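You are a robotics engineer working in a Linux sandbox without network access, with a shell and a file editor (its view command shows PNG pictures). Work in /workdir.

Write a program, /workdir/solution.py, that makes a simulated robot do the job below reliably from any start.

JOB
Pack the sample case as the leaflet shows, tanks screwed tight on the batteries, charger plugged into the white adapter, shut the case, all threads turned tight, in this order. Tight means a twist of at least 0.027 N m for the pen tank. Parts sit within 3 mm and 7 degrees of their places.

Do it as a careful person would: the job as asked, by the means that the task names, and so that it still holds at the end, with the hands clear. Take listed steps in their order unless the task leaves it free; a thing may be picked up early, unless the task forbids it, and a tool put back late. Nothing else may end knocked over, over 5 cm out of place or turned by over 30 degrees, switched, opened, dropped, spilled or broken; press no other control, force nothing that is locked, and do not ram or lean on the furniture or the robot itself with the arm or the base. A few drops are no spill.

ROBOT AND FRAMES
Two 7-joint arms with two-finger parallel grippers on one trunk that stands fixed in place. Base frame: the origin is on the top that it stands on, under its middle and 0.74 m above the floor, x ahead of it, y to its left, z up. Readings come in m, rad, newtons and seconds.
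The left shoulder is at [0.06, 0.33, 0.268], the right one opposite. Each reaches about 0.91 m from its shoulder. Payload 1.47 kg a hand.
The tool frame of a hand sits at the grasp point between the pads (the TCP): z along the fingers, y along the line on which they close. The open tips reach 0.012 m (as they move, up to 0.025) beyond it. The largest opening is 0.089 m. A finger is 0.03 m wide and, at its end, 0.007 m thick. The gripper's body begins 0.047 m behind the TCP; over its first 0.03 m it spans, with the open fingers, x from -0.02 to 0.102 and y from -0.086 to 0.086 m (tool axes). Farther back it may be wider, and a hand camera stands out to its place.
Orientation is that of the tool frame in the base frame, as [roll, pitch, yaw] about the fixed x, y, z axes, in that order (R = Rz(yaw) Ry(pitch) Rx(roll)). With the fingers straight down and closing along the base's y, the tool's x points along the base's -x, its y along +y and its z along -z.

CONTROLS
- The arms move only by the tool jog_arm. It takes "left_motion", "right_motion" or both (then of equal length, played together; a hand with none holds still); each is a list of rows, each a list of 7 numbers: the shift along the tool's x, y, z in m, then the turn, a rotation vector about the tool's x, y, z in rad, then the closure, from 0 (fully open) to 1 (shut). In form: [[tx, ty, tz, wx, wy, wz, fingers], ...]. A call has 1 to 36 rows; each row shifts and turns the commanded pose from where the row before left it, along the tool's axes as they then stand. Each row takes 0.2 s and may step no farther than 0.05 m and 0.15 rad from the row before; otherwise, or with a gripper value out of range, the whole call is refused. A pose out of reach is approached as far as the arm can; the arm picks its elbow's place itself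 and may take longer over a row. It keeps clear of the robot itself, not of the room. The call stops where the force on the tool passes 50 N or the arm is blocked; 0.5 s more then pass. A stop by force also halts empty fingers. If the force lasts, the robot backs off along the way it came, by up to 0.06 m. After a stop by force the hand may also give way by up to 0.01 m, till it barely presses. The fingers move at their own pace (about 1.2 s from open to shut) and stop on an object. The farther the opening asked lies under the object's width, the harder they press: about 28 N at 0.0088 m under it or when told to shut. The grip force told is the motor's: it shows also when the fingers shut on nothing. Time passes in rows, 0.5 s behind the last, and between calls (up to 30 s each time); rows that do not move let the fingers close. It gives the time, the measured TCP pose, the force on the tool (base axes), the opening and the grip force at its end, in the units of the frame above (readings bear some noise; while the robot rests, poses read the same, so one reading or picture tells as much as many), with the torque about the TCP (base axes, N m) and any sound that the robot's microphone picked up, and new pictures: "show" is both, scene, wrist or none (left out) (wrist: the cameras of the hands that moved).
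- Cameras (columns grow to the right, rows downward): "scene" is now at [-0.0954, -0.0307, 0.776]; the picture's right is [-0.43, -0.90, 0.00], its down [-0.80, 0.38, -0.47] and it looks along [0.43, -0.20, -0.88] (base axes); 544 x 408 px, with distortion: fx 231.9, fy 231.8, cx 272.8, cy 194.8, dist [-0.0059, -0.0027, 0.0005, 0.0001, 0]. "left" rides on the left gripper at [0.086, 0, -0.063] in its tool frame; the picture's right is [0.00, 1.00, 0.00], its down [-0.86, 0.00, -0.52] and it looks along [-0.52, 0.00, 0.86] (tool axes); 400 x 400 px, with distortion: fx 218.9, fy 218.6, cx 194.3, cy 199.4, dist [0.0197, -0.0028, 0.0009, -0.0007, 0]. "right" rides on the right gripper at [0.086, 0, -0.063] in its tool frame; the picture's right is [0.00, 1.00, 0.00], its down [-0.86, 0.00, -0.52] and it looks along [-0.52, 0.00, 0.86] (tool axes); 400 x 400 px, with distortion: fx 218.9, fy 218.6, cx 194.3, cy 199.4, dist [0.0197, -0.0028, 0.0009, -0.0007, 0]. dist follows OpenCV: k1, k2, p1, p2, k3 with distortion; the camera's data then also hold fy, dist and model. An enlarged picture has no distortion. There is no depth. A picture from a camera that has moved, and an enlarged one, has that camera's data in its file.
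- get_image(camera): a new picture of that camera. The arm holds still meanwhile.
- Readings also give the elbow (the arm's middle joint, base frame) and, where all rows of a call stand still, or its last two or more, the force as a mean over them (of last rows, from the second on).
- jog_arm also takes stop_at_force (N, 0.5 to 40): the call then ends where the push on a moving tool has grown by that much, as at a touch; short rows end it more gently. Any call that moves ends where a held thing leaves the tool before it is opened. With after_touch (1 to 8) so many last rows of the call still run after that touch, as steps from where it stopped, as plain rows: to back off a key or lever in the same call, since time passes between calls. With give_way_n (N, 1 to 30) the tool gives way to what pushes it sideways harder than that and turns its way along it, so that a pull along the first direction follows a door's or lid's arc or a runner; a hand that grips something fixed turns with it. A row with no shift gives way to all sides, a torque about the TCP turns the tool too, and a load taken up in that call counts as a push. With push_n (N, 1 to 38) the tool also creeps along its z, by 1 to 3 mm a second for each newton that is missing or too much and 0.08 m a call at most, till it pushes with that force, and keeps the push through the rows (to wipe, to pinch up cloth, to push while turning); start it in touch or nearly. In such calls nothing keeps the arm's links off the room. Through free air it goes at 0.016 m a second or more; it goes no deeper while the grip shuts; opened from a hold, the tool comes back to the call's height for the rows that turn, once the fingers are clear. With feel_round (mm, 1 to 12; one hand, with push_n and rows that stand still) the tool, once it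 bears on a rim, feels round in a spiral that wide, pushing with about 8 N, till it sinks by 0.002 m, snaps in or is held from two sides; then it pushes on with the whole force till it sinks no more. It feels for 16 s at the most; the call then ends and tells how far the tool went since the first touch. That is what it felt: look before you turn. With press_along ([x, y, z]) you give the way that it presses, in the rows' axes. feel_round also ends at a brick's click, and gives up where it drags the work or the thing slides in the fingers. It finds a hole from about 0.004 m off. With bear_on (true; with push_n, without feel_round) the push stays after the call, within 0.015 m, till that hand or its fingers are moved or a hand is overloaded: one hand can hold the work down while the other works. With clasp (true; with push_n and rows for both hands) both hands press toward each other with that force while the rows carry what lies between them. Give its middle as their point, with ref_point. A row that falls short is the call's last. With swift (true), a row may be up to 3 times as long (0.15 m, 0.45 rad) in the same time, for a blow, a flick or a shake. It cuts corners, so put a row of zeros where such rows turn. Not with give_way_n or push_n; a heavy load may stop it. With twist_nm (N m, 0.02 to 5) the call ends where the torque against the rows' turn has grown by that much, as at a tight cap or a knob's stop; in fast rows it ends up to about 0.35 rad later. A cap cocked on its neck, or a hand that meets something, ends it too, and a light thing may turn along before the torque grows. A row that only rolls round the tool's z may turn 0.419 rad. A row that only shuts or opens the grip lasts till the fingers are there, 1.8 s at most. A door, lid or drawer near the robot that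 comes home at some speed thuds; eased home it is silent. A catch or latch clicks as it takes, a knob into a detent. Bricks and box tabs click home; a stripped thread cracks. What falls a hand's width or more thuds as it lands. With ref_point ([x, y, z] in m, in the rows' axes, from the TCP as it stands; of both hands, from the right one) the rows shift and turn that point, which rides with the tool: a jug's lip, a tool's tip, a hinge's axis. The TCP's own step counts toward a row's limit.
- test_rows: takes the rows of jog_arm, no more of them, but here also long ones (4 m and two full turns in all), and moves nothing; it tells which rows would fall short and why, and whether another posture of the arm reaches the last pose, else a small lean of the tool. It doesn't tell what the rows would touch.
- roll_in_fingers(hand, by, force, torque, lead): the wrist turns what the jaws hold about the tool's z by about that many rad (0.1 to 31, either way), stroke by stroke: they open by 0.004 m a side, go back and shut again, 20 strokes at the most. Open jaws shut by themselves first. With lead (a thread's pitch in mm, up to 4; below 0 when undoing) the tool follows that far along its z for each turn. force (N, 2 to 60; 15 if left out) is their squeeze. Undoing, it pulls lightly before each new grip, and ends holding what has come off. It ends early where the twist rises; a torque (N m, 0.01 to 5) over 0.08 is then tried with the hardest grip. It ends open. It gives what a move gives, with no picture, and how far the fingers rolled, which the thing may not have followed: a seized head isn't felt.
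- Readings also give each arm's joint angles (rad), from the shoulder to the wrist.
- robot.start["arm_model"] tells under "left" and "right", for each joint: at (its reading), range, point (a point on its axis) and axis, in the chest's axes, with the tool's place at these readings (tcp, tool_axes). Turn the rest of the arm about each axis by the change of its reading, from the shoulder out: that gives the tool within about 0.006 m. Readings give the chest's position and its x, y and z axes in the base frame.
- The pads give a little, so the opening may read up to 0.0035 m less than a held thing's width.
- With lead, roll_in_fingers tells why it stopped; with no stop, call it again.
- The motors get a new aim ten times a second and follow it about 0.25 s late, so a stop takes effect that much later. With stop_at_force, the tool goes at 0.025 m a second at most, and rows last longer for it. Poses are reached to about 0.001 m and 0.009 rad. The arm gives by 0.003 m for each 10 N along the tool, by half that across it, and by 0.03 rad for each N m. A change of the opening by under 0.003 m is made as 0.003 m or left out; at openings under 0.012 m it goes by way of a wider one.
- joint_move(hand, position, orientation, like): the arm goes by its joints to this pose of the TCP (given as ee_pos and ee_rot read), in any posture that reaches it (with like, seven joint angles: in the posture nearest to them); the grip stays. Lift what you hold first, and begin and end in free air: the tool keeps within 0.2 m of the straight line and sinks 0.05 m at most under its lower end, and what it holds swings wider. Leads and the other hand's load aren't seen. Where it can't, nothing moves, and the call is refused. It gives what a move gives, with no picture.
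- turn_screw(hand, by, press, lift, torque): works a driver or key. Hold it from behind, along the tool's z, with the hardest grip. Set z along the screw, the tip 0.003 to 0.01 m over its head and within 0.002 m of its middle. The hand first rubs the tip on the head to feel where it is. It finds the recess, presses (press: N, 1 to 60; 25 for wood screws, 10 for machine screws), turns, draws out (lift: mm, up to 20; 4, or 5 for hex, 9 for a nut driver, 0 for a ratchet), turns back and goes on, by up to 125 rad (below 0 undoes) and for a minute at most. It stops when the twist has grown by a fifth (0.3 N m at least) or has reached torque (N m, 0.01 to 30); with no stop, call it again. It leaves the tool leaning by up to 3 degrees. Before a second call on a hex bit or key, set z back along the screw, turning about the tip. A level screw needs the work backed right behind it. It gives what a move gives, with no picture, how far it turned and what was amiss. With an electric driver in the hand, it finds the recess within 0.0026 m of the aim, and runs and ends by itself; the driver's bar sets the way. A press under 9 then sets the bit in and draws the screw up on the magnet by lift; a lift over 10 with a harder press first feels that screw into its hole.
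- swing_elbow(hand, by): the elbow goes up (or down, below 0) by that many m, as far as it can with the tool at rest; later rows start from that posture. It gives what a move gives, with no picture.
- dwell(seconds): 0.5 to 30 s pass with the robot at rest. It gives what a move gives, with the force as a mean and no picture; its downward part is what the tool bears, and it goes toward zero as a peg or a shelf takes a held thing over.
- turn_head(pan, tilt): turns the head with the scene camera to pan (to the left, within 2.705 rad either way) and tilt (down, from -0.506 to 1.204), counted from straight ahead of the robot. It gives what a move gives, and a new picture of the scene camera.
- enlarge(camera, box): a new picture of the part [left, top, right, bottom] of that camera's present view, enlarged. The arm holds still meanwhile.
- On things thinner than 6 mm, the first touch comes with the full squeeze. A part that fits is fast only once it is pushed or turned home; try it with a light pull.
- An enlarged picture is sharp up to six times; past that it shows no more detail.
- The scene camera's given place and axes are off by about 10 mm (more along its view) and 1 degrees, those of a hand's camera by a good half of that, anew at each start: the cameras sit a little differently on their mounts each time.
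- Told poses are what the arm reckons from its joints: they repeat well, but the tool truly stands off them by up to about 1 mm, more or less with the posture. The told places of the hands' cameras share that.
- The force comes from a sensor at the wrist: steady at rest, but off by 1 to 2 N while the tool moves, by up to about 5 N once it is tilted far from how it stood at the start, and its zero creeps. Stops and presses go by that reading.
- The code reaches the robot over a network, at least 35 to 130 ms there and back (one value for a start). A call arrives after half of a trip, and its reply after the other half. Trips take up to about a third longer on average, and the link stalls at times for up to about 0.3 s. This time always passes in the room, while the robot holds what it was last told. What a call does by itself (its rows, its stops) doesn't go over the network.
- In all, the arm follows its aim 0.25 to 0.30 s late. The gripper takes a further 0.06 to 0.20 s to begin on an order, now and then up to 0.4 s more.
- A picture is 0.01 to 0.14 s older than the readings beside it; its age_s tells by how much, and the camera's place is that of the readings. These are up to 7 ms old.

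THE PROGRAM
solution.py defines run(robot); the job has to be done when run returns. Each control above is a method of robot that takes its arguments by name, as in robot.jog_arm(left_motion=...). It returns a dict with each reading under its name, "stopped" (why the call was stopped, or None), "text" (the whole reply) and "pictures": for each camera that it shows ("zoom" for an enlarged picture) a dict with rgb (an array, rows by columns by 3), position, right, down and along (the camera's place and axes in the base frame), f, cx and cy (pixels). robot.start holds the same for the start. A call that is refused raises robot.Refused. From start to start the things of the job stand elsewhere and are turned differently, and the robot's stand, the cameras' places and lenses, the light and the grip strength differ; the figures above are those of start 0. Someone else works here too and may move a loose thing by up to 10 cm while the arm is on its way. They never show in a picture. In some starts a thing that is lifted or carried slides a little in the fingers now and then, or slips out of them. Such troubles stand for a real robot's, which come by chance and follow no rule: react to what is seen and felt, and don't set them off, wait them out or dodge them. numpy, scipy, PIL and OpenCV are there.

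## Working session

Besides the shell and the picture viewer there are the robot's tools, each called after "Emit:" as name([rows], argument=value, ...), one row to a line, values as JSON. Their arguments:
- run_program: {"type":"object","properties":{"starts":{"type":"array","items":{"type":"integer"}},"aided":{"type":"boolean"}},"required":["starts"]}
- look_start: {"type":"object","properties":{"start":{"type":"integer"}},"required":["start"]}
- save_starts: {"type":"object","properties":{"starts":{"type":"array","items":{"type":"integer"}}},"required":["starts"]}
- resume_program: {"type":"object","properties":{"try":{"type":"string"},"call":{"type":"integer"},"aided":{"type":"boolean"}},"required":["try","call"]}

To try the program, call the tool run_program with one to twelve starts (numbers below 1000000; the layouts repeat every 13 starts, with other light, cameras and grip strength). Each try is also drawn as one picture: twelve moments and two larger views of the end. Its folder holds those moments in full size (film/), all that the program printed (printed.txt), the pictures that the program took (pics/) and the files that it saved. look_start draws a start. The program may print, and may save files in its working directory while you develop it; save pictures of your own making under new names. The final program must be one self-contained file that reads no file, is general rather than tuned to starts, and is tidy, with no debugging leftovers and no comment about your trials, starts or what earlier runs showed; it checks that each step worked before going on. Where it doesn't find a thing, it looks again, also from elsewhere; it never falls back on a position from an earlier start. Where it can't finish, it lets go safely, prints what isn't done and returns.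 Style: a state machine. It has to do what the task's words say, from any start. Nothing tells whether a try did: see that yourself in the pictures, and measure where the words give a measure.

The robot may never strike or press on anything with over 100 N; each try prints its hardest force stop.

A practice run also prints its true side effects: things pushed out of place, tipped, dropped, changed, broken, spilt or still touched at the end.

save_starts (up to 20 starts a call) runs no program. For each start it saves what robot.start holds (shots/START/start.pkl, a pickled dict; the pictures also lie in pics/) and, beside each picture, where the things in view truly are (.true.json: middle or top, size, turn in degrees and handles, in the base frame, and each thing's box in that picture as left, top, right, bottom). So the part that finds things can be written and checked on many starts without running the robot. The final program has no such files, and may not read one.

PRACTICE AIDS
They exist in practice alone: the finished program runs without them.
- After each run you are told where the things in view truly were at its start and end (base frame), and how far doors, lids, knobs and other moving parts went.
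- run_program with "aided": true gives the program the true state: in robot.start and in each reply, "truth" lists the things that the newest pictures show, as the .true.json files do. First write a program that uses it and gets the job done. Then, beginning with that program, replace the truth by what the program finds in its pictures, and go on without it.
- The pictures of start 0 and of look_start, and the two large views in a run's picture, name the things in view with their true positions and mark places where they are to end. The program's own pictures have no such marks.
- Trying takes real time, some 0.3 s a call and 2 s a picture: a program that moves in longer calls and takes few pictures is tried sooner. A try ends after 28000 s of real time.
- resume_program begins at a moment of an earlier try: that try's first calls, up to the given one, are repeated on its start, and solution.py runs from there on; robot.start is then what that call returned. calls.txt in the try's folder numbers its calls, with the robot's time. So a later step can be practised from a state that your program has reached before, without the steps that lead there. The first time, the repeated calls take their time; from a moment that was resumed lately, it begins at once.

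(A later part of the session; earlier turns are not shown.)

```bash
cd /workdir && cat src/f_parts.py src/h_cell.py
```

```text
# ---------------------------------------------------------------- the parts

UPRIGHT = turn(y=-90 * DEG)
SQUARE_TURNS = [turn(*vector) for vector in Rotation.create_group("O").as_rotvec()]
RACK_HEIGHT = 0.02
BOTTLE_COLOURS = ("red", "yellow", "green", "brown")
PEN_COLOURS = ("white", "purple")


def placed_at(x, y, z, yaw):
    """A pose from millimetres and degrees."""
    return shift(x * MM, y * MM, z * MM) @ turn(z=yaw * DEG)


def on_end(pose):
    return abs(pose[2, 0]) > 0.7


@dataclass(eq=False)
class Grip:
    """A pose of the tool in a part's frame, the width between the pads, and how much worse than the best it is."""
    pose: np.ndarray
    width: float
    drawback: float


def grips(width, *ways, base=np.eye(4), flipped=2.5):
    """Grips from above on something that lies along x, each with the camera toward either end.

    A way is (place of the finger's middle along x, depth of its lowest point under the axis, lean of the hand's top
    toward +x) in mm and degrees. The camera sees the part best from the side that the hand leans away from.
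    """
    found = []
    for flip, (rank, (place, depth, lean)) in itertools.product((1, -1), enumerate(ways)):
        side, lean = flip * (1 if lean <= 0 else -1), lean * DEG
        height = 4 + 12 * abs(np.sin(lean)) - 4 * np.cos(lean) - depth
        pose = shift(place * MM, 0, height * MM) @ pointing_down(np.pi * (side < 0), lean * side)
        drawback = 0.6 * rank + (flipped if flip < 0 else 0)
        found.append(Grip(base @ pose @ shift(z=-finger_tip(width * MM)), width * MM, drawback))
    return [grip for grip in found if np.isfinite(grip.drawback)]


@dataclass(eq=False)
class Part:
    """A thing to pack, and what is known of it.

    seat is its place in the case's frame, and mate the part that is still to be joined to it. mark tells its ends
    apart: a spot, the way that it faces, a step from it onto plain colour, and its breadth. height is that of its
    middle on the rack, and cradles tells where along x (mm) the rack bears it. pose is where it last rested, doubts
    holds the spots at which it was sought in vain, and failures the tool poses at which it was not gripped.
    """
    name: str
    shape: Shape
    colour: str
    grips: list
    seat: np.ndarray = None
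    mate: object = None
    is_round: bool = True
    stands: bool = False
    mark: tuple = None
    height: float = RACK_HEIGHT
    cradles: tuple = ()
    pose: np.ndarray = None
    doubts: list = field(default_factory=list)
    failures: list = field(default_factory=list)
    known: bool = False
    level_known: bool = False
    on_rack: bool = False
    loose: bool = False
    packed: bool = False

    @property
    def centre(self):
        return apply(self.pose, self.shape.middle)

    def rack(self):
        """Balls round the cradles and their posts, or round the bar that a coil stands in."""
        if self.shape is RACKED_COIL:
            return np.array([(*self.centre[:2], 0.004, 0.016)])
        across = np.linspace(-1, 1, 5) * (self.shape.size[1] / 2 + 0.002)
        spots = [(x * MM, y, z) for x in self.cradles for y in across for z in (-0.011, -0.005)]
        return np.c_[apply(self.pose, np.reshape(spots, (-1, 3))), np.full(len(spots), 0.003)]

    def join_mate(self):
        self.shape, self.mate = self.shape + self.mate.shape, None

    def alike(self, pose, like):
        """A measured pose; the roll of a round part cannot be seen and is taken from another."""
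        return aligned(pose, like) if self.is_round else pose

    def reversed(self, pose):
        """The pose with the part's ends swapped."""
        return pose @ shift(*2 * self.shape.middle) @ turn(z=np.pi)

    def stances(self):
        """The ways in which the part can rest, the proper one first."""
        lying = [np.eye(4)] if self.is_round else [np.eye(4), turn(x=90 * DEG)]
        standing = [turn(z=np.pi) @ UPRIGHT, inv(UPRIGHT)] if self.shape.size[0] < 0.08 else []
        return standing + lying if self.stands else lying + standing

    def uprightness(self, pose):
        """1 in the proper stance, 0 on its side, -1 upside down."""
        return round(pose[2, 0] if self.stands else abs(pose[2, 2]))

    def spare_grips(self, pose):
        """Grips across the part at rest in any pose, each with a stance in which it can set the part down again."""
        ahead = heading(pose[:3, 2 if on_end(pose) else 0])
        found = [(grip, self.stances()[0]) for grip in self.grips if self.uprightness(pose) == 1]
        for quarter in range(4):
            base = inv(pose) @ shift(*apply(pose, self.shape.middle)) @ turn(z=ahead + quarter * 90 * DEG)
            stance = max(SQUARE_TURNS, key=lambda square: np.trace(square @ base))
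            tipped = turn(y=90 * DEG) @ stance
            length, width, _ = np.abs(stance[:3, :3]) @ self.shape.size / MM
            if width < 70:
                ways = [(0, 3, 0), (0, 3, -20), (0, 3, -35)] + [(-7, 3, -42)] * int(length > 45)
                found += [(grip, stance) for grip in grips(width, *ways, base=base, flipped=1.0)]
            if width < 50 and self.uprightness(tipped) > self.uprightness(stance):
                end_to_end = abs(stance[1, 0]) > 0.5
                leaning = [(6 if end_to_end else min(7, length / 2 - 10), 5, lean) for lean in (-57, -62)]
                found += [(grip, tipped) for grip in grips(width, *leaning, base=base, flipped=np.inf)]
        return found


def make_pen(number, colour):
    tank_grips = grips(14, (27.5, 6, -25), (27.5, 6, -15), (10.5, 5, 20), flipped=np.inf)
    tank = Part(f"tank {number}", TANK, "blue", tank_grips, cradles=(5, 42))
    battery_grips = grips(14, (-15.5, 6, -25), (-14, 7, -35), (-33.5, 4.5, 25), (-34, 6, 35))
    return Part(f"{colour} battery", battery_shape(colour), colour, battery_grips, mate=tank,
                mark=((-0.016, 0, 0.007), UP, (0.006, 0, 0), 0.004), cradles=(-73, -11))


def make_parts():
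    """The parts in the leaflet's order. The seats of pens and bottles are set once their tags have been read."""
    car = Part("car adapter", CAR_ADAPTER, "black", grips(19.6, (45.5, 5, -25), (46.5, 5, -35)),
               placed_at(27.55, 109.55, 1.7, -90), cradles=(10, 48))
    adapter = Part("white adapter", ADAPTER, "white", grips(30, (18, 0, -55), (18, 0, -60), flipped=np.inf),
                   is_round=False, mark=((0, 0, 0), (-1, 0, 0), (0, 0, 0.007), 0.006), cradles=(4.5, 33.5))
    charger = Part("charger", CHARGER, "black", grips(20, (-9, 4, -45), (-10, 4, -52), flipped=np.inf),
                   placed_at(-34.5, 57.6, 0.6, 180), adapter, is_round=False, cradles=(-29, -4))
    bottle_grips = grips(19, (28.5, 5, -30), (29.5, 6, -35), (28, 4, -25), (30.5, 6, -45))
    bottles = [Part(f"{colour} bottle", bottle_shape(colour), colour, bottle_grips, cradles=(7, 52))
               for colour in BOTTLE_COLOURS]
    tin_grips = grips(31.4, (6, 0, -40), (6, 0, -33), (6, 0, -48), (6, 0, -56), base=shift(0.0095) @ inv(UPRIGHT))
    tin = Part("tin", TIN, "orange", tin_grips, placed_at(-50.5, 100.6, -6.7, 180) @ UPRIGHT, stands=True,
               mark=((0.0199, 0, 0), (1, 0, 0), (0, 0.0105, 0), 0.006), height=0.014)
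    coil_grips = grips(13, (0, 0, 0), base=shift(0.011) @ inv(UPRIGHT), flipped=0)
    coils = [Part(f"coil {number}", RACKED_COIL, "white", coil_grips, placed_at(63.5, y, -7.7, 90) @ UPRIGHT,
                  stands=True, mark=((0.015, 0, 0.0058), UP, (0.0034, 0, 0), 0.009), height=0.0204)
             for number, y in enumerate(COIL_ROWS, 1)]
    return [make_pen(*pen) for pen in enumerate(PEN_COLOURS, 1)] + [car, charger, *bottles, tin, *coils]


# ---------------------------------------------------------------- the work cell

LID_LENGTH, LID_THICKNESS = 0.178, 0.022
LID = Shape([("black", 0, ring(125, 11, 0), 178, ring(125, 11, 0))])
# Postures in which a hand waits low over the table, and one in which the empty left arm leaves the most room.
PARKING = {"left": (-0.29, -0.31, 0.53, 2.53, 0.2, 0.9, 0.09), "right": (-0.6, 0.25, -0.33, 1.95, 0.1, 0.96, -0.98)}
OUT_OF_THE_WAY = (1.16, 0.1, -1.05, 1.45, 0.1, 1.6, 0.1)


class Cell:
    """The robot, its hands, and what is known of the case and the parts."""

    def __init__(self, robot):
        self.robot, self.readings, self.sounds = robot, dict(robot.start), []
        self.hands = {side: Hand(self, side) for side in ("left", "right")}
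        self.items = make_parts()
        self.case, self.case_known, self.lid_angle, self.racks = None, False, None, {}

    def call(self, control, **arguments):
        try:
            reply = getattr(self.robot, control)(**arguments)
        except self.robot.Refused as refusal:
            raise Refusal(f"{control} was refused: {refusal}") from refusal
        self.readings.update(reply)
        self.sounds += [reply["heard"]] if "heard" in reply else []
        return reply

    @property
    def parts(self):
        """The items to pack, and the parts that are still to be joined to them."""
        return self.items + [item.mate for item in self.items if item.mate]

    def holder(self, part):
        return next((hand for hand in self.hands.values() if hand.part is part), None)

    def whereabouts(self):
        """The pose of each part whose place is known."""
        resting = {part: self.case @ part.seat if part.packed else part.pose for part in self.parts if part.known}
        return resting | {hand.part: hand.held for hand in self.hands.values() if hand.part}

    def lid(self, angle):
        """The lid's frame: from the hinge, x along it and z out through its top."""
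        return self.case @ shift(HINGE_X) @ turn(y=-angle)

    def lid_boxes(self):
        """Boxes round the lid, or round all places where it may stand."""
        if self.case is None:
            return [(shift(0.2, -0.24, 0.1), (0.1, 0.18, 0.112))]
        angles = np.array([72, 81, 90, 99]) * DEG if self.lid_angle is None else [self.lid_angle]
        return [(self.lid(angle) @ shift(0.09, 0, 0.011), (0.093, 0.126, 0.014)) for angle in angles]

    def floors(self):
        return [TABLE] + ([] if self.case is None else [(self.case @ shift(z=-0.01), (0.09, 0.126, 0.01))])

    def clutter(self, but=None):
        """Balls round the racks and the parts that rest, but for one part and the rack that it lies on."""
        racks = [balls for part, balls in self.racks.items() if not (part is but and part.on_rack)]
        return np.vstack([NO_LOAD] + racks + [part.shape.balls(pose) for part, pose in self.whereabouts().items()
                                              if part is not but and not self.holder(part)])

    def screen(self, but=None, margin=0.8 * MM, depth=np.inf):
        """A function of an eye and points: which sight lines meet a finger, or a held or packed part.

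        A part up to the given depth behind a point counts too, as it spoils the contrast there.
        """
        things = [(part.shape, inv(pose)) for part, pose in self.whereabouts().items()
                  if part is not but and (part.packed or self.holder(part))]
        fingers = [(hand.tool, hand.opening) for hand in self.hands.values()]

        def hidden(eye, points):
            reach = np.linalg.norm(points - eye, axis=1) + depth
            behind = [hidden_by_fingers(tool, opening, eye, points, margin) for tool, opening in fingers]
            behind += [shape.cast(apply(to_shape, eye), apply(to_shape, points), margin)[0] < reach
                       for shape, to_shape in things]
            return np.any(behind, 0)
        return hidden

    def measure_case(self, picture):
        outline = case_outline(self.screen(margin=2 * MM))
        level = shift(*self.case[:2, 3], FOAM_TOP) @ turn(z=heading(self.case[:3, 0]))
        moves, case, share = np.eye(6)[[0, 1, 5]] * [[2 * MM], [2 * MM], [DEG]], level, 0.0
        if len(outline(picture, level)[0]) > 40:
            score = contrast_score(picture, *outline(picture, level), 1.5 * MM)
            start = search(score, lattice(level, moves, (5, 5, 3)), moves)[0][0]
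            case, share = fit([(picture, outline)], start, [0.01, 0.01, 0.001, 0.003, 0.003, 0.1], 2 * MM)
        unmoved = self.case_known and np.abs(offset(level, case) / ([2.5 * MM] * 3 + [DEG] * 3)).max() < 1
        self.note("case", share, offset(level, case) * [1e3, 1e3, 1e3, 57, 57, 57])
        self.case_known = share > (0.55 if unmoved else 0.75)
        if not self.case_known:
            raise Trouble("the case is not where it was")
        self.case = case

    def check_case(self, hand):
        self.measure_case(hand.look(apply(self.case, FOAM_POINTS)))

    def measure_resting(self, part, view):
        pose, merit = locate(part.shape, part.pose, [view], *ON_ITS_LEVEL)
        self.note("resting", part.name, merit, offset(part.pose @ shift(*part.shape.middle), part.alike(pose, part.pose) @ shift(*part.shape.middle)) * [1e3, 1e3, 1e3, 57, 57, 57])
        part.known = merit > FAIR_MERIT
        if part.known:
            part.level_known = np.linalg.norm(apply(pose, part.shape.middle) - part.centre) < 6.5 * MM
            part.pose = part.alike(pose, part.pose)
        if not (part.known and part.level_known):
            raise Trouble(f"the {part.name} is not where it was")

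    def view_of(self, hand, part, margin=0.018):
        """A close picture of a resting part, and what hides things in it."""
        return hand.look(part.shape.points(part.pose), margin), self.screen(part)

    def follow_slide(self, picture, holder, outline, axes, spread, counts):
        """The pose of a held part and the share of its outline found; it may have slid by up to counts steps."""
        views, held = [(picture, outline)], holder.held
        pivot = apply(inv(holder.hold), (0, 0, finger_tip(holder.opening) - 0.008))
        pose, share = fit(views, held, spread, 1.5 * MM, axes, pivot=pivot)
        self.note("   still", share, offset(holder.hold @ shift(*pivot), inv(holder.tool) @ pose @ shift(*pivot)) * [1e3, 1e3, 1e3, 57, 57, 57])
        if share < 0.8 and len(outline(picture, held)[0]) >= 8:
            steps = np.array([1.2 * MM] * 3 + [3 * DEG] * 3)
            leeway = np.maximum(spread, steps * counts / 4)
            score = contrast_score(picture, *outline(picture, held), 0.7 * MM)
            for start in (held, *search_near(score, held, steps, counts, pivot, axes)[0][:2]):
                slid, slid_share = fit(views, start, leeway, 1.5 * MM, axes, held, pivot)
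                if slid_share > max(share + 0.12, 0.55):
                    pose, share = slid, slid_share
                    self.note("   slid", slid_share, offset(holder.hold @ shift(*pivot), inv(holder.tool) @ slid @ shift(*pivot)) * [1e3, 1e3, 1e3, 57, 57, 57])
        return pose, share

    def measure_held(self, hand, picture):
        """Find how a part lies in the camera's own hand, across the line of sight. Its cross edges show a slide."""
        shape, between_pads = hand.part.shape, hand.tool[:3, 1]
        outline = shape_outline(shape, self.screen(hand.part, depth=0), ("cream",))

        def crosswise(picture, pose):
            points, across, brighter = outline(picture, pose)
            keep = np.abs(across @ hand.hold[1, :3]) < 0.75
            return points[keep], across[keep], brighter[keep]

        middle = hand.held @ shift(*shape.middle)
        sight = unit(middle[:3, 3] - picture.eye)
        axes = frame((0, 0, 0), np.cross(between_pads, sight), sight)[:3, :3]
        pose, share = self.follow_slide(picture, hand, crosswise, axes, [MM, 0.1 * MM, MM, 0.001, 0.01, 0.001],
                                        (7, 0, 0, 0, 0, 0))
        pose, whole = fit([(picture, outline)], pose, [0.01 * MM, 0.3 * MM, 0.01 * MM, 0.005, 0.0002, 0.005], MM, axes,
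                          pivot=shape.middle)
        slide, swing = offset(middle, pose @ shift(*shape.middle)).reshape(2, 3)
        self.note("held", hand.part.name, share, whole, np.r_[slide @ axes / MM, swing @ axes / DEG])
        if max(share, whole) > 0.45:
            seen = np.r_[slide - (slide @ sight) * sight, (swing @ sight) * sight]
            hand.hold = inv(hand.tool) @ nudge(middle, seen) @ shift(*-shape.middle)

    def sight(self, picture, holder):
        """The pose of a part in the other hand.

        The two arms do not reckon places quite alike, so only a plain slide between the pads is taken into the hold.
        """
        outline, between_pads = shape_outline(holder.part.shape, self.screen(holder.part), ()), holder.tool[:3, 1]
        pose, share = self.follow_slide(picture, holder, outline, holder.tool[:3, :3], [MM] * 3 + [0.01, 0.02, 0.01],
                                        (7, 0, 7, 0, 4, 0))
        self.note("sight", holder.part.name, share, offset(holder.held, pose) * [1e3, 1e3, 1e3, 57, 57, 57])
        if share < 0.45:
            raise Trouble(f"the {holder.part.name} is not made out from the other hand")
        pose = holder.part.alike(pose, holder.held)
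        sideways, change = unit(np.cross(between_pads, pose[:3, 3] - picture.eye)), offset(holder.held, pose)
        slide, swing = change[:3] @ sideways, change[3:] @ between_pads
        if abs(slide) > 2 * MM or abs(swing) > 2 * DEG:
            holder.hold = inv(holder.tool) @ nudge(holder.held, np.r_[slide * sideways, swing * between_pads])
            self.note("   adopted", slide / MM, swing / DEG)
        return pose

    def check_hold(self, hand):
        self.measure_held(hand, hand.look(hand.part.shape.points(hand.held), 0.012))
```

```bash
cd /workdir && cat src/i_handling.py src/j_pens.py
```

```text
# ---------------------------------------------------------------- picking and placing

LIFT = 0.05
PLAY = 0.004
LEAST_EFFORT, GOOD_COST, FAIR_COST = 0.3, 4.0, 8.0


def effort(hand, grip, pose, load=NO_LOAD):
    """How awkward it is for a hand to come down with a grip on a part at this pose; infinite where it cannot."""
    tool, planner = pose @ grip.pose, hand.planner(grip.width + 2 * PLAY, load, other_parked=True)
    found = planner.postures([raised(tool, LIFT), tool], CHOICE_MARGIN)
    return found[0][0] if found else np.inf


def from_above(tool):
    return tool[2, 2] < -np.cos(66 * DEG)


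def squeeze(cell, part, tool, width):
    """How far the fingers would cut into other things as they shut on a part."""
    clutter, fingers = cell.clutter(part), finger_balls(width + 2 * PLAY)
    centres, rounding = apply(tool, fingers[:, :3]), 3 * MM
    plates = [tool @ shift(0, side * (width / 2 + 0.0055), finger_tip(width) - 0.015) for side in (1, -1)]
    gaps = [box_distance(plate, np.array([0.016, 0.0055, 0.015]) - rounding, clutter[:, :3]) - rounding - clutter[:, 3]
            for plate in plates]
    gaps += [box_distance(*box, centres) - fingers[:, 3] for box in cell.floors()]
    return -np.concatenate(gaps).min(initial=0)


def taking_effort(hand, part, grip, pose):
    """The effort to take a part; it is greater where the fingers find little room or have failed before."""
    tool = pose @ grip.pose
    if not from_above(tool):
        return np.inf
    failures = sum(close_by(tool, failure, 0.012, 15 * DEG) for failure in part.failures)
    return effort(hand, grip, pose) + (squeeze(hand.cell, part, tool, grip.width) / (1.5 * MM)) ** 2 + 4 * failures


def bringing_effort(hand, part, grip, goals):
    load = part.shape.balls(inv(grip.pose))
    return sum(effort(hand, grip, goal, load) for goal in goals)


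def choose_grip(hands, part, pose, goals):
    """The cost, hand, grip and pose of the best way to take a part and bring it to each of the goals.

    A part that looks the same when it is rolled may be taken as if it were.
    """
    best = np.inf, None, None, None
    rolls = (0, 45, -45, 90, -90, 135, -135, 180) if part.stands else (0,) if part.is_round else (0, 180)
    for grip, hand in itertools.product(part.grips, hands):
        cost = grip.drawback + 0.5 * hands.index(hand)
        if cost + LEAST_EFFORT < best[0]:
            cost += bringing_effort(hand, part, grip, goals)
        for roll in rolls:
            rolled, total = pose @ turn(x=roll * DEG), cost + 1.5 * abs(roll) * DEG * part.stands
            if total + LEAST_EFFORT < best[0]:
                total += taking_effort(hand, part, grip, rolled)
                best = min(best, (total, hand, grip, rolled), key=lambda option: option[0])
    return best


def choose_detour(finder, hands, part, takers, goals):
    """The hand, grip and resting place that bring a part nearer to where a taker has a fitting grip on it."""
    def next_cost(rest):
        if part.uprightness(rest) == 1:
            return choose_grip(takers, part, rest, goals)[0]
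        return min((2 * taking_effort(hand, part, grip, rest) for grip, stance in part.spare_grips(rest)
                    for hand in hands if part.uprightness(stance) > part.uprightness(rest)), default=np.inf)

    options = [(grip.drawback + 2 * (grip.width > 0.05) + taking_effort(hand, part, grip, part.pose)
                - 3 * part.uprightness(stance), hand, grip, stance)
               for grip, stance in part.spare_grips(part.pose) for hand in hands]
    options = sorted((option for option in options if np.isfinite(option[0])), key=lambda option: option[0])
    for (_, hand, grip, stance), limit in itertools.product(options[:8], (GOOD_COST, FAIR_COST)):
        for rest in finder.resting_places(part, stance, part.centre):
            if bringing_effort(hand, part, grip, [rest]) < limit / 2 and next_cost(rest) < limit:
                return hand, grip, rest
    return None


def pick(cell, hand, part, grip, set_down=None):
    hand.other.park()
    hand.open_to(grip.width + 2 * PLAY)
    part.failures.append(part.pose @ grip.pose)
    hand.reach([[raised(part.pose @ grip.pose, LIFT), part.pose @ grip.pose]], load=NO_LOAD)
    cell.measure_resting(part, cell.view_of(hand, part))
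    tool = part.pose @ grip.pose
    hand.move(raised(tool, 0.025))
    hand.settle(raised(tool, 0.02), (0, 0, 0.02), 0.6 * MM)
    part.level_known = False
    if hand.move(raised(hand.aim, -0.02), 0.025, stop_at_force=6):
        if hand.tool[2, 3] - tool[2, 3] > 3 * MM:
            raise Trouble(f"the {hand.side} hand met something on its way to the {part.name}")
        hand.move(raised(hand.aim, MM))
    hand.grasp(part, part.pose, grip.width)
    part.level_known, hand.set_down = True, set_down
    part.failures.pop()
    lift(hand)


def lift(hand):
    hand.move(raised(hand.aim, LIFT), 0.05)
    hand.entry = hand.aim


def put_down(cell, hand, goals):
    """Lower the held part at the first of the poses that can be reached, until it rests there."""
    part, tools = hand.part, (goal @ inv(hand.hold) for goal in goals)
    hand.other.park()
    goal = hand.reach([raised(tool, LIFT), tool] for tool in tools if from_above(tool))[1] @ hand.hold
    cell.check_hold(hand)
    tool = goal @ inv(hand.hold)
    hand.creep(raised(tool, 0.012), "the table")
    if not hand.move(raised(tool, -0.008), 0.006, stop_at_force=3):
        raise Trouble(f"the {part.name} found no rest")
    hand.release(PLAY)
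    part.pose, part.level_known = goal, True
    part.known = part.shape.size[0] < 0.05 or not on_end(goal)
    lift(hand)


def finger_depth(cell, hand, tool):
    """How deep the finger tips would be in the foam at this pose, where it has no opening for them."""
    corners = [(x, side * (hand.opening / 2 + 0.0035), finger_tip(hand.opening) - 0.004)
               for x in (-0.012, 0.012) for side in (-1, 1)]
    corners = apply(inv(cell.case) @ tool, corners)
    return np.max(0.004 - corners[in_pockets(corners) == 0, 2], initial=0)


def place(cell, hand):
    """Lower the held part into its pocket; where it bears on the rim, try a little to the sides."""
    part = hand.part
    hand.other.park()
    tool = cell.case @ part.seat @ inv(hand.hold)
    hand.reach([[raised(tool, LIFT), tool]])
    depth = FOAM_TOP - part.shape.points(cell.case @ part.seat)[:, 2].min()
    cell.check_case(hand)
    seat = cell.case @ part.seat
    for height in (depth + 0.012, depth + 0.003):
        cell.check_hold(hand)
        hand.creep(raised(seat @ inv(hand.hold), height), "the case")
    tool, middle = seat @ inv(hand.hold), apply(hand.hold, part.shape.middle)
    ahead = unit(seat[:3, 2 if part.stands else 0] * (1, 1, 0))
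    for forth, aside in ((0, 0), (1, 0), (-1, 0), (0, 1), (0, -1), (2, 0), (-2, 0)):
        hand.settle(shift(*0.8 * MM * (forth * ahead + aside * np.cross(UP, ahead))) @ raised(tool, height), middle)
        hand.move(raised(hand.aim, -height - MM), 0.008, stop_at_force=4)
        short = (apply(hand.tool, middle) - apply(tool, middle))[2]
        cell.note("seat", part.name, (apply(hand.tool, middle) - apply(tool, middle)) @ cell.case[:3, :3] / MM, hand.read("wrist_force"), "fd", finger_depth(cell, hand, tool) / MM)
        if short < max(0.55 * depth, min(finger_depth(cell, hand, tool) + MM, depth - 3 * MM)):
            hand.release(2.5 * MM)
            part.packed = True
            lift(hand)
            hand.open_to(hand.opening + 0.035)
            return check_seat(cell, hand.look(part.shape.points(seat), 0.012), part)
    raise Trouble(f"the {part.name} does not go into its pocket")


def check_seat(cell, picture, part):
    """Make sure that a part lies in its pocket; if it does not, it counts as still to be found and packed."""
    seat, screen = cell.case @ part.seat, cell.screen(part)

    def hidden(eye, points):
        return screen(eye, points) | (points[:, 2] < seat[2, 3] - part.seat[2, 3] - 1.5 * MM)

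    pose, share = fit([(picture, shape_outline(part.shape, hidden))], seat,
                      [2 * MM, 2 * MM, 0.05 * MM, 0.002, 0.002, 0.04], 2 * MM, pivot=part.shape.middle)
    error = offset(seat @ shift(*part.shape.middle), pose @ shift(*part.shape.middle))
    cell.note("seated", part.name, 0, share, error[:3] @ cell.case[:3, :3] / MM, error[3:] @ cell.case[:3, :3] / DEG)
    if share < 0.3 or np.linalg.norm(error[:3]) > 4 * MM or angle_between(pose[:3, 0], seat[:3, 0]) > 7 * DEG:
        part.packed = part.known = False
        raise Trouble(f"the {part.name} does not lie in its pocket")


# ---------------------------------------------------------------- screwing a tank on a battery

# Where the hands meet: the pose of the thread, with the pen's axis rising toward the left hand.
MEETINGS = [shift(x, y, 0.1) @ turn(z=90 * DEG) @ turn(y=-35 * DEG) for x, y in ((0.34, 0), (0.37, 0), (0.38, -0.1))]
MOUTHPIECE = 0.009
# The left hand on a tank's mouthpiece, its z along the tank and its camera to one side.
END_GRIP = shift(0.0487 + finger_tip(MOUTHPIECE)) @ frame((0, 0, 0), (0, 1, 0), (-1, 0, 0))
CAMERA_SWEEP = np.array([(0.093 * np.cos(angle), 0.093 * np.sin(angle), -0.075, 0.021) for angle in SIDES[::3]])
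FIRST_TURN = 3.0
GIVE_PER_NEWTON = 0.7 * MM
THREAD_PITCH_MM = 0.5
TIGHT_NM = 0.05


class PenShop:
    """The right hand holds a battery, the left hand screws a tank on it."""

    def __init__(self, cell):
        self.cell, self.left, self.right = cell, cell.hands["left"], cell.hands["right"]

    def meet(self, swing):
        """The right hand presents its part, and the left hand lines up behind it with room to roll by an angle."""
        left, right = self.left, self.right
        left.park()
        for meeting in MEETINGS:
            try:
                right.reach([[meeting @ inv(right.hold)]], ROUTE_MARGIN)
                self.cell.check_hold(right)
                goal = right.held @ END_GRIP
                poses = [goal @ shift(z=-0.03), goal, goal @ turn(z=swing / 2), goal @ turn(z=swing)]
                return left.reach([poses], 4 * MM, load=CAMERA_SWEEP if swing else NO_LOAD)
            except NoWay:
                continue
        raise Trouble("the hands find no place to meet")

    def reach_mouthpiece(self):
        """Bring the left fingers round the mouthpiece of what the right hand holds; gives that thing's pose."""
        left, right = self.left, self.right
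        left.open_to(0.04)
        self.meet(FIRST_TURN if right.part.loose else 0.0)
        left.creep(right.held @ END_GRIP @ shift(z=-0.005), "the mouthpiece")
        pose = self.cell.sight(left.look(TANK.points(right.held), 0.012), right)
        left.open_to(MOUTHPIECE + 2 * PLAY)
        left.settle(pose @ END_GRIP, apply(inv(END_GRIP), (0.05, 0, 0)))
        return pose

    def hand_over(self):
        left, right = self.left, self.right
        pose = self.reach_mouthpiece()
        left.grasp(right.part, pose, MOUTHPIECE)
        right.release(0.008)
        right.move(right.aim @ shift(z=-0.04))
        left.entry, right.entry = left.aim, right.aim
        left.hold = aligned(left.hold, inv(END_GRIP))
        self.cell.check_hold(left)

    def joined_pose(self):
        """Where the left hand has to bring the tank; each camera sees the other hand's part from the side."""
        cell, left, right = self.cell, self.left, self.right
        for hand in (left, right):
            cell.check_hold(hand)
        battery_view = left.look(apply(right.held, [(0, 0, 0), (-0.05, 0, 0)]), 0.016)
        tank_view = right.look(apply(left.held, [(0, 0, 0), (0.05, 0, 0)]), 0.016)
        battery, tank = cell.sight(battery_view, right), cell.sight(tank_view, left)
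        misfit = combine([(battery_view.eye, left.held, aligned(battery, left.held)),
                          (tank_view.eye, tank, aligned(right.held, tank))])
        self.cell.note("misfit", misfit[:3] @ right.held[:3, :3] / MM, misfit[3:] @ right.held[:3, :3] / DEG)
        return nudge(left.held, misfit)

    def twist(self, angle):
        left = self.left
        left.follow([left.aim @ left.hold @ turn(x=-part) @ inv(left.hold) for part in np.linspace(0, angle, 22)[1:]])

    def strain(self, axis, unloaded, force, steps):
        """Move the tank along the axis until the resting hand is pulled with about this force; gives the pull."""
        for step in range(steps + 1):
            pull = (self.right.read("wrist_force") - unloaded) @ axis
            self.cell.note("strain", force, pull, (self.left.held[:3, 3] - self.right.held[:3, 3]) @ axis / MM)
            if step == steps or abs(force - pull) < 0.8:
                return pull
            self.left.move(shift(*GIVE_PER_NEWTON * (force - pull) * axis) @ self.left.aim, 0.01)

    def start_thread(self):
        """Set the tank on the battery and turn it until it holds there by itself."""
        left, right = self.left, self.right
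        self.meet(FIRST_TURN)
        joined = aligned(right.held, left.held)
        for _ in range(3):
            left.creep(joined @ shift(0.022) @ inv(left.hold), "the battery")
            joined = self.joined_pose()
            if close_by(left.held, joined @ shift(0.022), 2 * MM, 2.5 * DEG):
                break
        axis, unloaded = joined[:3, 0], right.read("wrist_force")
        for aside in np.array([(0, 0), (1, 0), (-1, 0), (0, 1), (0, -1)]) * 1.3 * MM:
            left.settle(joined @ shift(0.006, *aside) @ inv(left.hold), left.hold[:3, 3])
            touched = left.move(shift(*-0.009 * axis) @ left.aim, 0.006, stop_at_force=2.5)
            self.cell.note("touch", touched, apply(inv(joined), left.held[:3, 3]) / MM, left.read("wrist_force"))
            if touched and (left.held[:3, 3] - joined[:3, 3]) @ axis < 2.8 * MM:
                break
        else:
            raise Trouble("the tank's stud does not go into the battery")
        self.strain(axis, unloaded, -4.0, 3)
        self.twist(FIRST_TURN)
        self.cell.note("turned", apply(inv(joined), left.held[:3, 3]) / MM, left.read("wrist_force"), left.read("ft_torque"))
        holds = self.strain(axis, unloaded, 2.4, 4) > 1.4
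        self.strain(axis, unloaded, 0.0, 1)
        if not holds:
            self.twist(-FIRST_TURN)
            raise Trouble("the tank's thread did not take")
        pose = left.held
        left.release(PLAY)
        right.part.join_mate()
        right.part.loose = True
        left.move(aligned(pose, left.tool @ inv(END_GRIP)) @ END_GRIP, 0.02)

    def tighten(self):
        left, pen = self.left, self.right.part
        if np.linalg.norm(left.tool[:3, 3] - (self.right.held @ END_GRIP)[:3, 3]) > 0.008:
            self.reach_mouthpiece()
        for _ in range(5):
            stopped = left.act("roll_in_fingers", hand="left", by=15.0, force=15, torque=TIGHT_NM, lead=THREAD_PITCH_MM)
            self.cell.note("rolled", self.cell.readings["fingers rolled"], left.opening)
            if stopped and float(self.cell.readings["fingers rolled"]) < 0.3:
                pen.loose = False
                break
        left.open_to(0.025)
        left.move(left.aim @ shift(z=-0.035))
        left.entry = left.aim
        if pen.loose:
            raise Trouble(f"the tank does not get tight on the {pen.name}")


# ---------------------------------------------------------------- plugging the charger in

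PLUG_LENGTH = 0.0099
PLUGGING_SPOT = np.array([0.33, 0.24])


def side_views(hand, socket):
    """The poses from which a hand's camera sees the standing adapter's narrow side."""
    across = heading(socket[:3, 1] * np.sign(socket[1, 1]) * -hand.arm.mirror)
    return [[hand.viewing(socket[:3, 3], distance, across + swing * DEG, slant * DEG)]
            for swing in (0, 20, -20, 35, -35) for distance, slant in ((0.26, 55), (0.32, 55), (0.32, 40))]


def standing_places(finder, charger):
    """Poses of the adapter, socket up, at which one hand can plug the charger in while the other one looks on."""
    cell = finder.cell
    ways = [(hand, grip) for hand in cell.hands.values() for grip in charger.grips
            if np.isfinite(bringing_effort(hand, charger, grip, [cell.case @ charger.seat]))]
    for stand in finder.resting_places(charger.mate, inv(UPRIGHT), PLUGGING_SPOT, (-40, 0, 40), count=10):
        for hand, grip in ways:
            onlooker = hand.other.planner(FULL_OPENING, other_parked=True)
            if (bringing_effort(hand, charger, grip, [stand]) < 1.5
                    and any(onlooker.postures(poses) for poses in side_views(hand.other, stand))):
                yield stand
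                break


def sight_plug(cell, hand):
    """Find how the held charger stands to the socket. Its own camera cannot tell its tilt, so both cameras look."""
    adapter, other = hand.part.mate, hand.other
    both = np.vstack([CHARGER.points(hand.held), ADAPTER.points(adapter.pose)])
    side_view = other.look(both, 0.012)
    cell.measure_resting(adapter, (side_view, cell.screen(adapter)))
    if mark_contrast(side_view, adapter, adapter.pose) < 0.3:
        adapter.pose = adapter.reversed(adapter.pose)
        raise Trouble("the adapter stands with its socket down")
    from_side = side_view.eye, cell.sight(side_view, hand), adapter.pose
    own_view = hand.look(both, 0.012)
    cell.measure_held(hand, own_view)
    cell.measure_resting(adapter, (own_view, cell.screen(adapter)))
    misfit = combine([from_side, (own_view.eye, hand.held, adapter.pose)])
    cell.note("plug misfit", misfit[:3] @ adapter.pose[:3, :3] / MM, misfit[3:] @ adapter.pose[:3, :3] / DEG)
    hand.hold = inv(hand.tool) @ nudge(adapter.pose, -misfit)


def plug_in(cell, hand):
    """Push the held charger down into the adapter, which stands on the table with its socket up."""
    charger, adapter, other = hand.part, hand.part.mate, hand.other
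    other.park()
    tool, height = adapter.pose @ inv(hand.hold), 0.013
    hand.reach([[raised(tool, 0.035), tool]])
    cell.measure_resting(adapter, cell.view_of(hand, adapter))
    hand.creep(raised(adapter.pose @ inv(hand.hold), 0.025), "the adapter")
    other.open_to(FULL_OPENING)
    other.reach(side_views(other, adapter.pose), ROUTE_MARGIN)
    sight_plug(cell, hand)
    socket = adapter.pose
    for aside, forth in ((0, 0), (0, 1), (0, -1), (1, 0), (-1, 0), (0, 2), (0, -2)):
        tool = socket @ shift(0, 0.7 * MM * aside, 0.7 * MM * forth) @ inv(hand.hold)
        hand.settle(raised(tool, height), apply(hand.hold, (PLUG_LENGTH, 0, 0)), 0.25 * MM)
        hand.move(raised(hand.aim, 0.004 - height), 0.005, stop_at_force=5)
        cell.note("entered", apply(inv(socket), hand.held[:3, 3]) / MM, hand.read("wrist_force"))
        if hand.held[2, 3] - socket[2, 3] < PLUG_LENGTH - 1.7 * MM:
            break
    else:
        raise Trouble("the plug does not find the socket")
    cell.sounds.clear()
    for force in (18, 26):
        hand.move(raised(hand.aim, -0.018), 0.008, stop_at_force=force)
        cell.note("pushed", apply(inv(socket), hand.held[:3, 3]) / MM, hand.read("wrist_force"), cell.sounds)
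        if cell.sounds or hand.held[2, 3] - socket[2, 3] < MM:
            charger.join_mate()
            return lift(hand)
    raise Trouble("the plug does not go home")


# ---------------------------------------------------------------- the lid

PUSH_POINT = 0.158
ROOMY_LID, WIDE_LID = 85 * DEG, 94 * DEG


def open_lid(cell):
    """Ease back a lid that leans over the rear pockets, with the edge of the shut fingers on its rim."""
    def pusher(angle, aside):
        rim = apply(cell.lid(angle), (LID_LENGTH, aside, 0))
        leaning = pointing_down(heading(cell.case[:3, 0]), 105 * DEG - cell.lid_angle)
        return shift(*rim) @ leaning @ shift(0.0155, 0, 0.014 - finger_tip(0))

    angles = np.r_[cell.lid_angle - 10 * DEG, np.arange(WIDE_LID, cell.lid_angle - 2 * DEG, -1.5 * DEG)[::-1]]
    strokes = [[pusher(angle, aside) for angle in angles] for aside in (0.05, 0.09)]
    hand = cell.hands["left"]
    hand.other.park()
    hand.open_to(0)
    stroke = hand.reach(strokes, walls=ROOM)
    cell.lid_angle, cell.case_known = None, False
    hand.follow(stroke[1:], stop_at_force=6)
    cell.note("opened", hand.read("wrist_force"))
    hand.back_out()


def lid_pusher(cell, angle, lean, aside, gap=0.0):
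    """The pose in which a rounded corner of the shut fingers lies on the lid's top, or their edge on its rim."""
    into = max(angle + lean - 90 * DEG, 0)
    standoff = LID_THICKNESS + gap + (0.004 + (LID_LENGTH - PUSH_POINT) * np.sin(into)) / np.cos(into)
    corner = apply(cell.lid(angle), (PUSH_POINT, aside, standoff))
    return shift(*corner) @ pointing_down(heading(cell.case[:3, 0]), lean) @ shift(-0.012, 0, 0.004 - finger_tip(0))


def lid_stroke(cell, lean, aside):
    """The poses from over the lid's back, down behind it and along its arc until it is shut."""
    behind = lid_pusher(cell, cell.lid_angle, lean, aside, 0.018)
    angles = [angle for angle in np.r_[111:20:-3, 20:1:-1] * DEG if angle < cell.lid_angle]
    return [raised(behind, 0.04), behind] + [lid_pusher(cell, angle, lean, aside) for angle in angles + [0.0]]


def choose_lid_stroke(cell):
    """The hand and the stroke that leave the most room; a push near the lid's middle is preferred."""
    options = []
    for hand in cell.hands.values():
        planner = hand.planner(MM, other_parked=True, walls=ROOM)
        for lean, aside in itertools.product(np.array([20, 30, 40]) * DEG, (0, 0.05, 0.1)):
            stroke = lid_stroke(cell, lean, aside)
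            options += [(cost + 6 * aside + lean, hand, stroke)
                        for cost, _ in planner.postures(stroke[:2] + stroke[2::4], CHOICE_MARGIN)[:1]]
    return [option[1:] for option in sorted(options, key=lambda option: option[0])]


def shut_lid(cell):
    """Reach behind the lid, ease it down along its arc and press it home; the catch is heard and the height is felt."""
    for hand, stroke in choose_lid_stroke(cell):
        hand.other.park()
        hand.open_to(0)
        try:
            hand.reach([stroke[:2] + stroke[2::4]], walls=ROOM)
            break
        except NoWay:
            continue
    else:
        raise Trouble("no hand gets behind the lid")
    _, behind, *arc, shut = stroke
    cell.lid_angle = None
    hand.creep(behind, "the back of the lid")
    if not (arc and hand.follow(arc, stop_at_force=10)):
        hand.move(raised(shut, -0.006), 0.008, stop_at_force=10)
    gap = hand.tool[2, 3] - shut[2, 3]
    cell.note("lid", hand.side, apply(inv(cell.case), shut[:3, 3]), gap / MM, cell.sounds, hand.read("wrist_force"))
    lift(hand)
    if abs(gap) > 2.5 * MM or not any("click" in sound for sound in cell.sounds):
        raise Trouble("the lid did not shut")
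    cell.lid_angle = 0.0
```

```bash
cd /workdir && cat src/g_hand.py; cat dev/probe.py; cat dev/final.py; cat dev/mk.sh
```

```text
# ---------------------------------------------------------------- one hand

class Hand:
    """An arm with its gripper and camera.

    aim is the commanded pose, entry the pose in free air from which the present work began, part what the hand
    holds, and hold that part's pose in the tool frame. If the part is to be put down, set_down lists the poses that
    are preferred for that.
    """

    def __init__(self, cell, side):
        self.cell, self.side = cell, side
        self.arm = Arm(cell.readings, side)
        view = cell.readings["pictures"][side]
        self.mount = inv(self.tool) @ frame(view["position"], view["right"], view["along"])
        self.focal, self.centre, self.width = view["f"], np.array([view["cx"], view["cy"]]), len(view["rgb"])
        self.aim, self.closure, self.grey = self.tool, 0.0, None
        self.entry = self.part = self.hold = self.held_width = self.set_down = None

    def read(self, name):
        return np.array(self.cell.readings[f"{self.side}_{name}"], float)

    @property
    def tool(self):
        pose = shift(*self.read("ee_pos"))
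        pose[:3, :3] = Rotation.from_euler("xyz", self.read("ee_rot")).as_matrix()
        return pose

    @property
    def opening(self):
        return float(self.read("grip_width"))

    @property
    def held(self):
        return self.tool @ self.hold

    @property
    def other(self):
        return self.cell.hands["left" if self.side == "right" else "right"]

    @property
    def load(self):
        """Balls round the held part, in the tool frame."""
        return self.part.shape.balls(self.hold) if self.part else NO_LOAD

    def balls(self, joints):
        return np.c_[self.arm.balls(joints, np.vstack([BODY_BALLS * MM, finger_balls(self.opening), self.load]))]

    def planner(self, opening=None, load=None, other_parked=False, walls=None):
        cell, other = self.cell, self.other
        things = np.vstack([other.balls(other.parking if other_parked else other.read("joint angles")), cell.clutter()])
        return Planner(self.arm, self.read("joint angles"), opening or self.opening,
                       self.load if load is None else load, walls or ROOM + cell.lid_boxes(), cell.floors(), things)

    def act(self, control, **arguments):
        """A control that moves this arm; tells whether it ended at a touch or twist that it was told to stop at."""
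        reply = self.cell.call(control, **arguments)
        short = [text for name, text in reply.items() if "out of reach" in name]
        if reply["stopped"] or short or control == "roll_in_fingers":
            self.aim = self.tool
        if short:
            raise Trouble(f"the {self.side} hand is out of reach: {short[0]}")
        if self.part and (self.opening < 0.4 * self.held_width or "left the tool" in (reply["stopped"] or "")):
            part, pose, self.part = self.part, self.held, None
            part.pose, part.known = pose, False
            raise Trouble(f"the {part.name} slipped out of the {self.side} hand")
        if reply["stopped"] and "asked" not in reply["stopped"]:
            raise Trouble(f"the {self.side} hand was stopped: {reply['stopped']}")
        return bool(reply["stopped"])

    def jog(self, rows, **options):
        motion = [[*map(float, row), self.closure] for row in rows]
        return self.act("jog_arm", **{f"{self.side}_motion": motion}, **options)

    def follow(self, poses, **options):
        """Move through poses that lie close together; tells whether a touch ended the move."""
        rows = [offset(np.eye(4), inv(before) @ after) for before, after in zip([self.aim] + poses, poses)]
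        self.aim = poses[-1]
        return any(self.jog(rows[first:first + 36], **options) for first in range(0, len(rows), 36))

    def move(self, goal, speed=0.1, **options):
        """A straight move; tells whether a touch ended it."""
        change = offset(self.aim, goal)
        count = int(max(np.linalg.norm(change[:3]) / (0.2 * speed), np.linalg.norm(change[3:]) / 0.12)) + 1
        return self.follow([nudge(self.aim, change * step / count) for step in range(1, count + 1)], **options)

    def creep(self, goal, what):
        """A slow straight move close by other things, on which nothing should be touched."""
        if self.move(goal, 0.025, stop_at_force=6):
            raise Trouble(f"the {self.side} hand met something on its way to {what}")

    def settle(self, goal, point, tolerance=0.3 * MM):
        """A short move, corrected until a point of the tool lies where it should."""
        self.move(goal, 0.03)
        for attempt in range(6):
            error = apply(goal, point) - apply(self.tool, point)
            if np.linalg.norm(error * (1, 1, 0.5)) < tolerance * (1 + 0.15 * attempt):
                break
            self.move(shift(*0.7 * error) @ self.aim)

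    def travel(self, goal, joints):
        """Go to a pose in a chosen posture, round everything that is in the way; tells whether there was a way."""
        shunned = []
        while len(shunned) < 4 and (path := self.planner().route(joints, shunned)):
            stops, self.entry = [self.read("joint angles")], None
            for end in path:
                length = np.abs((end - stops[-1]) * (1, 1, 1, 1, 1, 1, 0.5)).max()
                stops += list(np.linspace(stops[-1], end, int(length / 0.7) + 2)[1:])
            try:
                for stop in stops[1:]:
                    self.swing(goal if stop is stops[-1] else self.arm.tool(stop), stop)
            except Refusal:
                shunned.append((self.read("joint angles") + stop) / 2)
                continue
            self.entry = goal
            return True
        return False

    def swing(self, pose, joints):
        angles = Rotation.from_matrix(pose[:3, :3]).as_euler("xyz")
        self.act("joint_move", hand=self.side, position=pose[:3, 3].tolist(), orientation=angles.tolist(),
                 like=joints.tolist())
        self.aim = pose

    def reach(self, choices, margin=WORK_MARGIN, **setting):
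        """Go to the first pose of the first choice whose further poses can then be reached in straight moves."""
        for poses in choices:
            tried = []
            for _, joints in self.planner(**setting).postures(poses, margin):
                if len(tried) < 3 and all(np.abs(joints - earlier).max() > 0.25 for earlier in tried):
                    if self.travel(poses[0], joints):
                        return poses
                    tried.append(joints)
        raise NoWay(f"the {self.side} hand finds no free posture")

    def back_out(self):
        """Return to where the present work began. Turning back comes first, as that undoes a thread."""
        self.aim = self.tool
        if self.entry is not None and not close_by(self.aim, self.entry, 2 * MM, 2 * DEG):
            for goal in (shift(*(self.aim - self.entry)[:3, 3]) @ self.entry, self.entry):
                if self.move(goal, 0.025, stop_at_force=15):
                    raise Trouble(f"the {self.side} hand is caught")

    @property
    def parking(self):
        return np.array(OUT_OF_THE_WAY if self.side == "left" and self.part is None else PARKING[self.side])

    def park(self, joints=None):
        joints = self.parking if joints is None else np.array(joints)
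        if np.abs(joints - self.read("joint angles")).max() > 0.2 and not self.travel(self.arm.tool(joints), joints):
            raise NoWay(f"the {self.side} hand finds no way to its parking place")

    def open_to(self, opening):
        self.closure = float(np.clip(1 - opening / FULL_OPENING, 0, 1))
        self.jog([np.zeros(6)])

    def grasp(self, part, pose, width):
        """Shut the fingers on a part that lies at this pose. The pads centre it and turn it parallel to themselves."""
        before = self.opening
        self.open_to(0)
        if not -3.5 * MM < self.opening - width < 1.5 * MM:
            self.open_to(before)
            raise Trouble(f"the {self.side} hand did not get hold of the {part.name}")
        hold = inv(self.tool) @ pose @ shift(*part.shape.middle)
        across, chief = hold[1, :3], np.abs(hold[1, :3]).argmax()
        gripped_side = unit(across * ((0, 1, 1) if part.is_round and chief else np.eye(3)[chief]))
        hold = nudge(hold, np.r_[0, -hold[1, 3], 0, np.cross(hold[:3, :3] @ gripped_side, (0, 1, 0))])
        self.part, self.hold = part, hold @ shift(*-part.shape.middle)
        self.held_width, self.set_down, part.on_rack = self.opening, None, False

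    def release(self, gap):
        part, pose, self.part = self.part, self.held, None
        self.open_to(self.opening + 2 * gap)
        part.pose, part.known = pose, True

    def viewing(self, point, distance, yaw, slant=0.0):
        """The pose from which the camera looks at a point, slanted from the vertical toward the heading yaw."""
        camera = shift(*point) @ turn(z=yaw) @ turn(y=slant) @ frame(distance * UP, (0, -1, 0), -UP)
        return camera @ inv(self.mount)

    def look(self, points=None, margin=0.0):
        """An enlarged picture of the points with a margin round them, or the whole view."""
        camera, low, size = self.tool @ self.mount, np.zeros(2), self.width
        if points is not None:
            local = apply(inv(camera), points)
            local[:, 2] = np.maximum(local[:, 2], 0.03)
            pixels = np.clip(self.centre + self.focal * local[:, :2] / local[:, 2:], 0, self.width)
            size = np.ptp(pixels, axis=0).max() + 2 * margin * self.focal / local[:, 2].mean()
            size = int(np.clip(size, self.width / 6 + 1, self.width))
            low = np.clip((pixels.min(0) + pixels.max(0) - size) / 2, 0, self.width - size)
        return self.develop(self.enlarge(*map(int, low), size))

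    def overview(self):
        """Nearly the whole view, sharper than one picture shows it. The first one gives the camera's grey."""
        size = int(0.44 * self.width)
        starts = self.width // 2 + 4 - size, self.width // 2 - 4
        shot = stitch([self.enlarge(left, top, size) for top in starts for left in starts])
        if self.grey is None:
            self.grey = self.develop(shot).grey()
        return self.develop(shot)

    def enlarge(self, left, top, size):
        return self.cell.call("enlarge", camera=self.side, box=[left, top, left + size, top + size])["pictures"]["zoom"]

    def develop(self, shot):
        return Picture(shot, self.tool @ self.mount, 0.0 if self.grey is None else self.grey)

    def calibrate(self):
        """Find how the camera really sits, from the edges of its own fingers, half shut and at their open stop."""
        nominal, tool, views = self.mount, np.eye(4), []
        for opening, sides, margin in ((0.031, [(1, -1)], 0.016), (FULL_OPENING, [(1,), (-1,)], 0.008)):
            self.open_to(opening)
            opening = self.opening if opening < FULL_OPENING else opening
            for signs in sides:
                corners = [(x, sign * (opening / 2 + y), finger_tip(opening) - z)
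                           for sign in signs for x in (-0.016, 0.016) for y in (0, 0.012) for z in (0, 0.025)]
                picture = self.look(apply(self.tool, corners), margin)
                picture.pose, picture.eye = nominal, nominal[:3, 3]
                views.append((picture, finger_outline(opening)))
            if len(views) == 1:
                moves = np.eye(6)[:3] * 2 * MM
                score = contrast_score(picture, *views[0][1](picture, tool), 1.2 * MM)
                tool = search(score, lattice(tool, moves, (10, 10, 10)), moves)[0][0]
            tool, share = fit(views, tool, [10 * MM] * 3 + [0.008] * 3, 1.5 * MM, prior=np.eye(4))
            if share < 0.7:
                self.mount = nominal
                raise Trouble(f"the {self.side} camera does not make out its fingers")
            self.mount = inv(tool) @ nominal

    def hides(self, eye, points, margin=0.8 * MM):
        return hidden_by_fingers(self.tool, self.opening, eye, points, margin)


import pickle as _pk, sys as _sys, time as _tm
np.set_printoptions(precision=2,suppress=True,linewidth=170)
_log=dict(n=0,calls=0,t0=_tm.time(),truth=None,t=0,pend=None); _f=open('log.txt','w')
def _say(*a): print(*[round(float(x),2) if isinstance(x,(float,np.floating)) else x for x in a],file=_f,flush=True)
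Cell.note=lambda self,*a: _say('    v%d'%_log['n'],*a)
_call=Cell.call
def _flush(c):
    if _log['pend']:
        d=_log['pend']; _log['pend']=None; W=c.whereabouts()
        d.update(case=c.case,parts={p.name:(W.get(p),p.packed,p in c.items and p.mate is None) for p in c.parts}); _pk.dump(d,open('v%03d.pkl'%d['n'],'wb'))
def _c(self,control,**k):
    if control!='enlarge' or _log['pend']: _flush(self)
    r=_call(self,control,**k); _log['calls']+=1; _log['t']=r.get('t',_log['t']); _log['cell']=self
    if r.get('truth'): _log['truth']=r['truth']
    if r.get('stopped') and 'asked' not in r['stopped']: _say('    [%d] stop %s: %s'%(_log['calls'],control,r['stopped'][:250]))
    if 'heard' in r: _say('    [%d] heard %s'%(_log['calls'],r['heard']))
    return r
Cell.call=_c
_dev=Hand.develop
def _d(self,shot):
    p=_dev(self,shot)
    if self.grey is None and _sys._getframe(1).f_code.co_name=='overview': return p
    pass; c=self.cell; _flush(c); _log['n']+=1
    _log['pend']=dict(n=_log['n'],shot={**shot,"rgb":np.clip(shot["rgb"],0,255).astype(np.uint8)},pose=p.pose,grey=0.0 if self.grey is None else self.grey,side=self.side,tool=self.tool,opening=self.opening,truth=_log['truth'],by=_sys._getframe(2).f_code.co_name,
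      hands={s:(h.tool,h.opening,h.part and h.part.name,h.hold) for s,h in c.hands.items()},call=_log['calls'])
    return p
Hand.develop=_d
def _wrap(name):
    f=getattr(Packer,name)
    def g(self):
        _say('%s %s [call %d, t %.0f, real %.0f]'%(name.upper(),self.part.name if self.part else '',_log['calls'],_log['t'],_tm.time()-_log['t0']))
        try: return f(self)
        except Trouble as e: _say('  TROUBLE',e,'[call %d]'%_log['calls']); raise
        except Exception: import traceback; _say('  TROUBLE EXC',traceback.format_exc()[-700:]); raise
        finally: _flush(self.cell)
    setattr(Packer,name,g)
for _s in State:
    if _s.name not in('PLAN','END'): _wrap(_s.name.lower())
_mh=Cell.measure_held
def _mh2(self,hand,picture):
    try: _mh(self,hand,picture)
    finally:
        if _log['truth']:
            c=apply(hand.held,hand.part.shape.middle); t=min(_log['truth'],key=lambda t:np.linalg.norm(c-t['centre']))
            _say('        true',t['name'][:12],(t['centre']-c)@hand.tool[:3,:3]*1e3,'tilt',t.get('tilt'),'vs',np.degrees(np.arccos(abs(hand.held[2,0]))))
Cell.measure_held=_mh2
_rec=Packer.recover
Packer.recover=lambda self: State.FINISH if len(self.troubles)>=_log.get("max",10) else _rec(self)
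_fin=Packer.finish
def _finish(self):
    if _log['truth'] and self.cell.case is not None:
        for t in _log['truth']:
            d=apply(inv(self.cell.case),t['centre'])*1000
            if abs(d[0])<90 and abs(d[1])<125: _say('   ',t['name'],d,t.get('yaw'),t.get('tilt'))
    return _fin(self)
Packer.finish=_finish
# clean build: src without the note(...) lines -> solution.py
import glob,re,py_compile
text=''.join(open(f).read() for f in sorted(glob.glob('/workdir/src/*.py')))
lines=[l for l in text.split('\n') if not re.match(r'\s*(self\.cell|self|cell)\.note\(',l)]
text='\n'.join(lines).rstrip()+'\n'
assert '.note(' not in text
open('/workdir/solution.py','w').write(text); py_compile.compile('/workdir/solution.py',doraise=True)
print(len(lines),'lines; too long:',[(i+1,len(l)) for i,l in enumerate(lines) if len(l)>120])
#!/bin/sh
cd /workdir; cat src/*.py "$@" > solution.py; python3 -m py_compile solution.py
```

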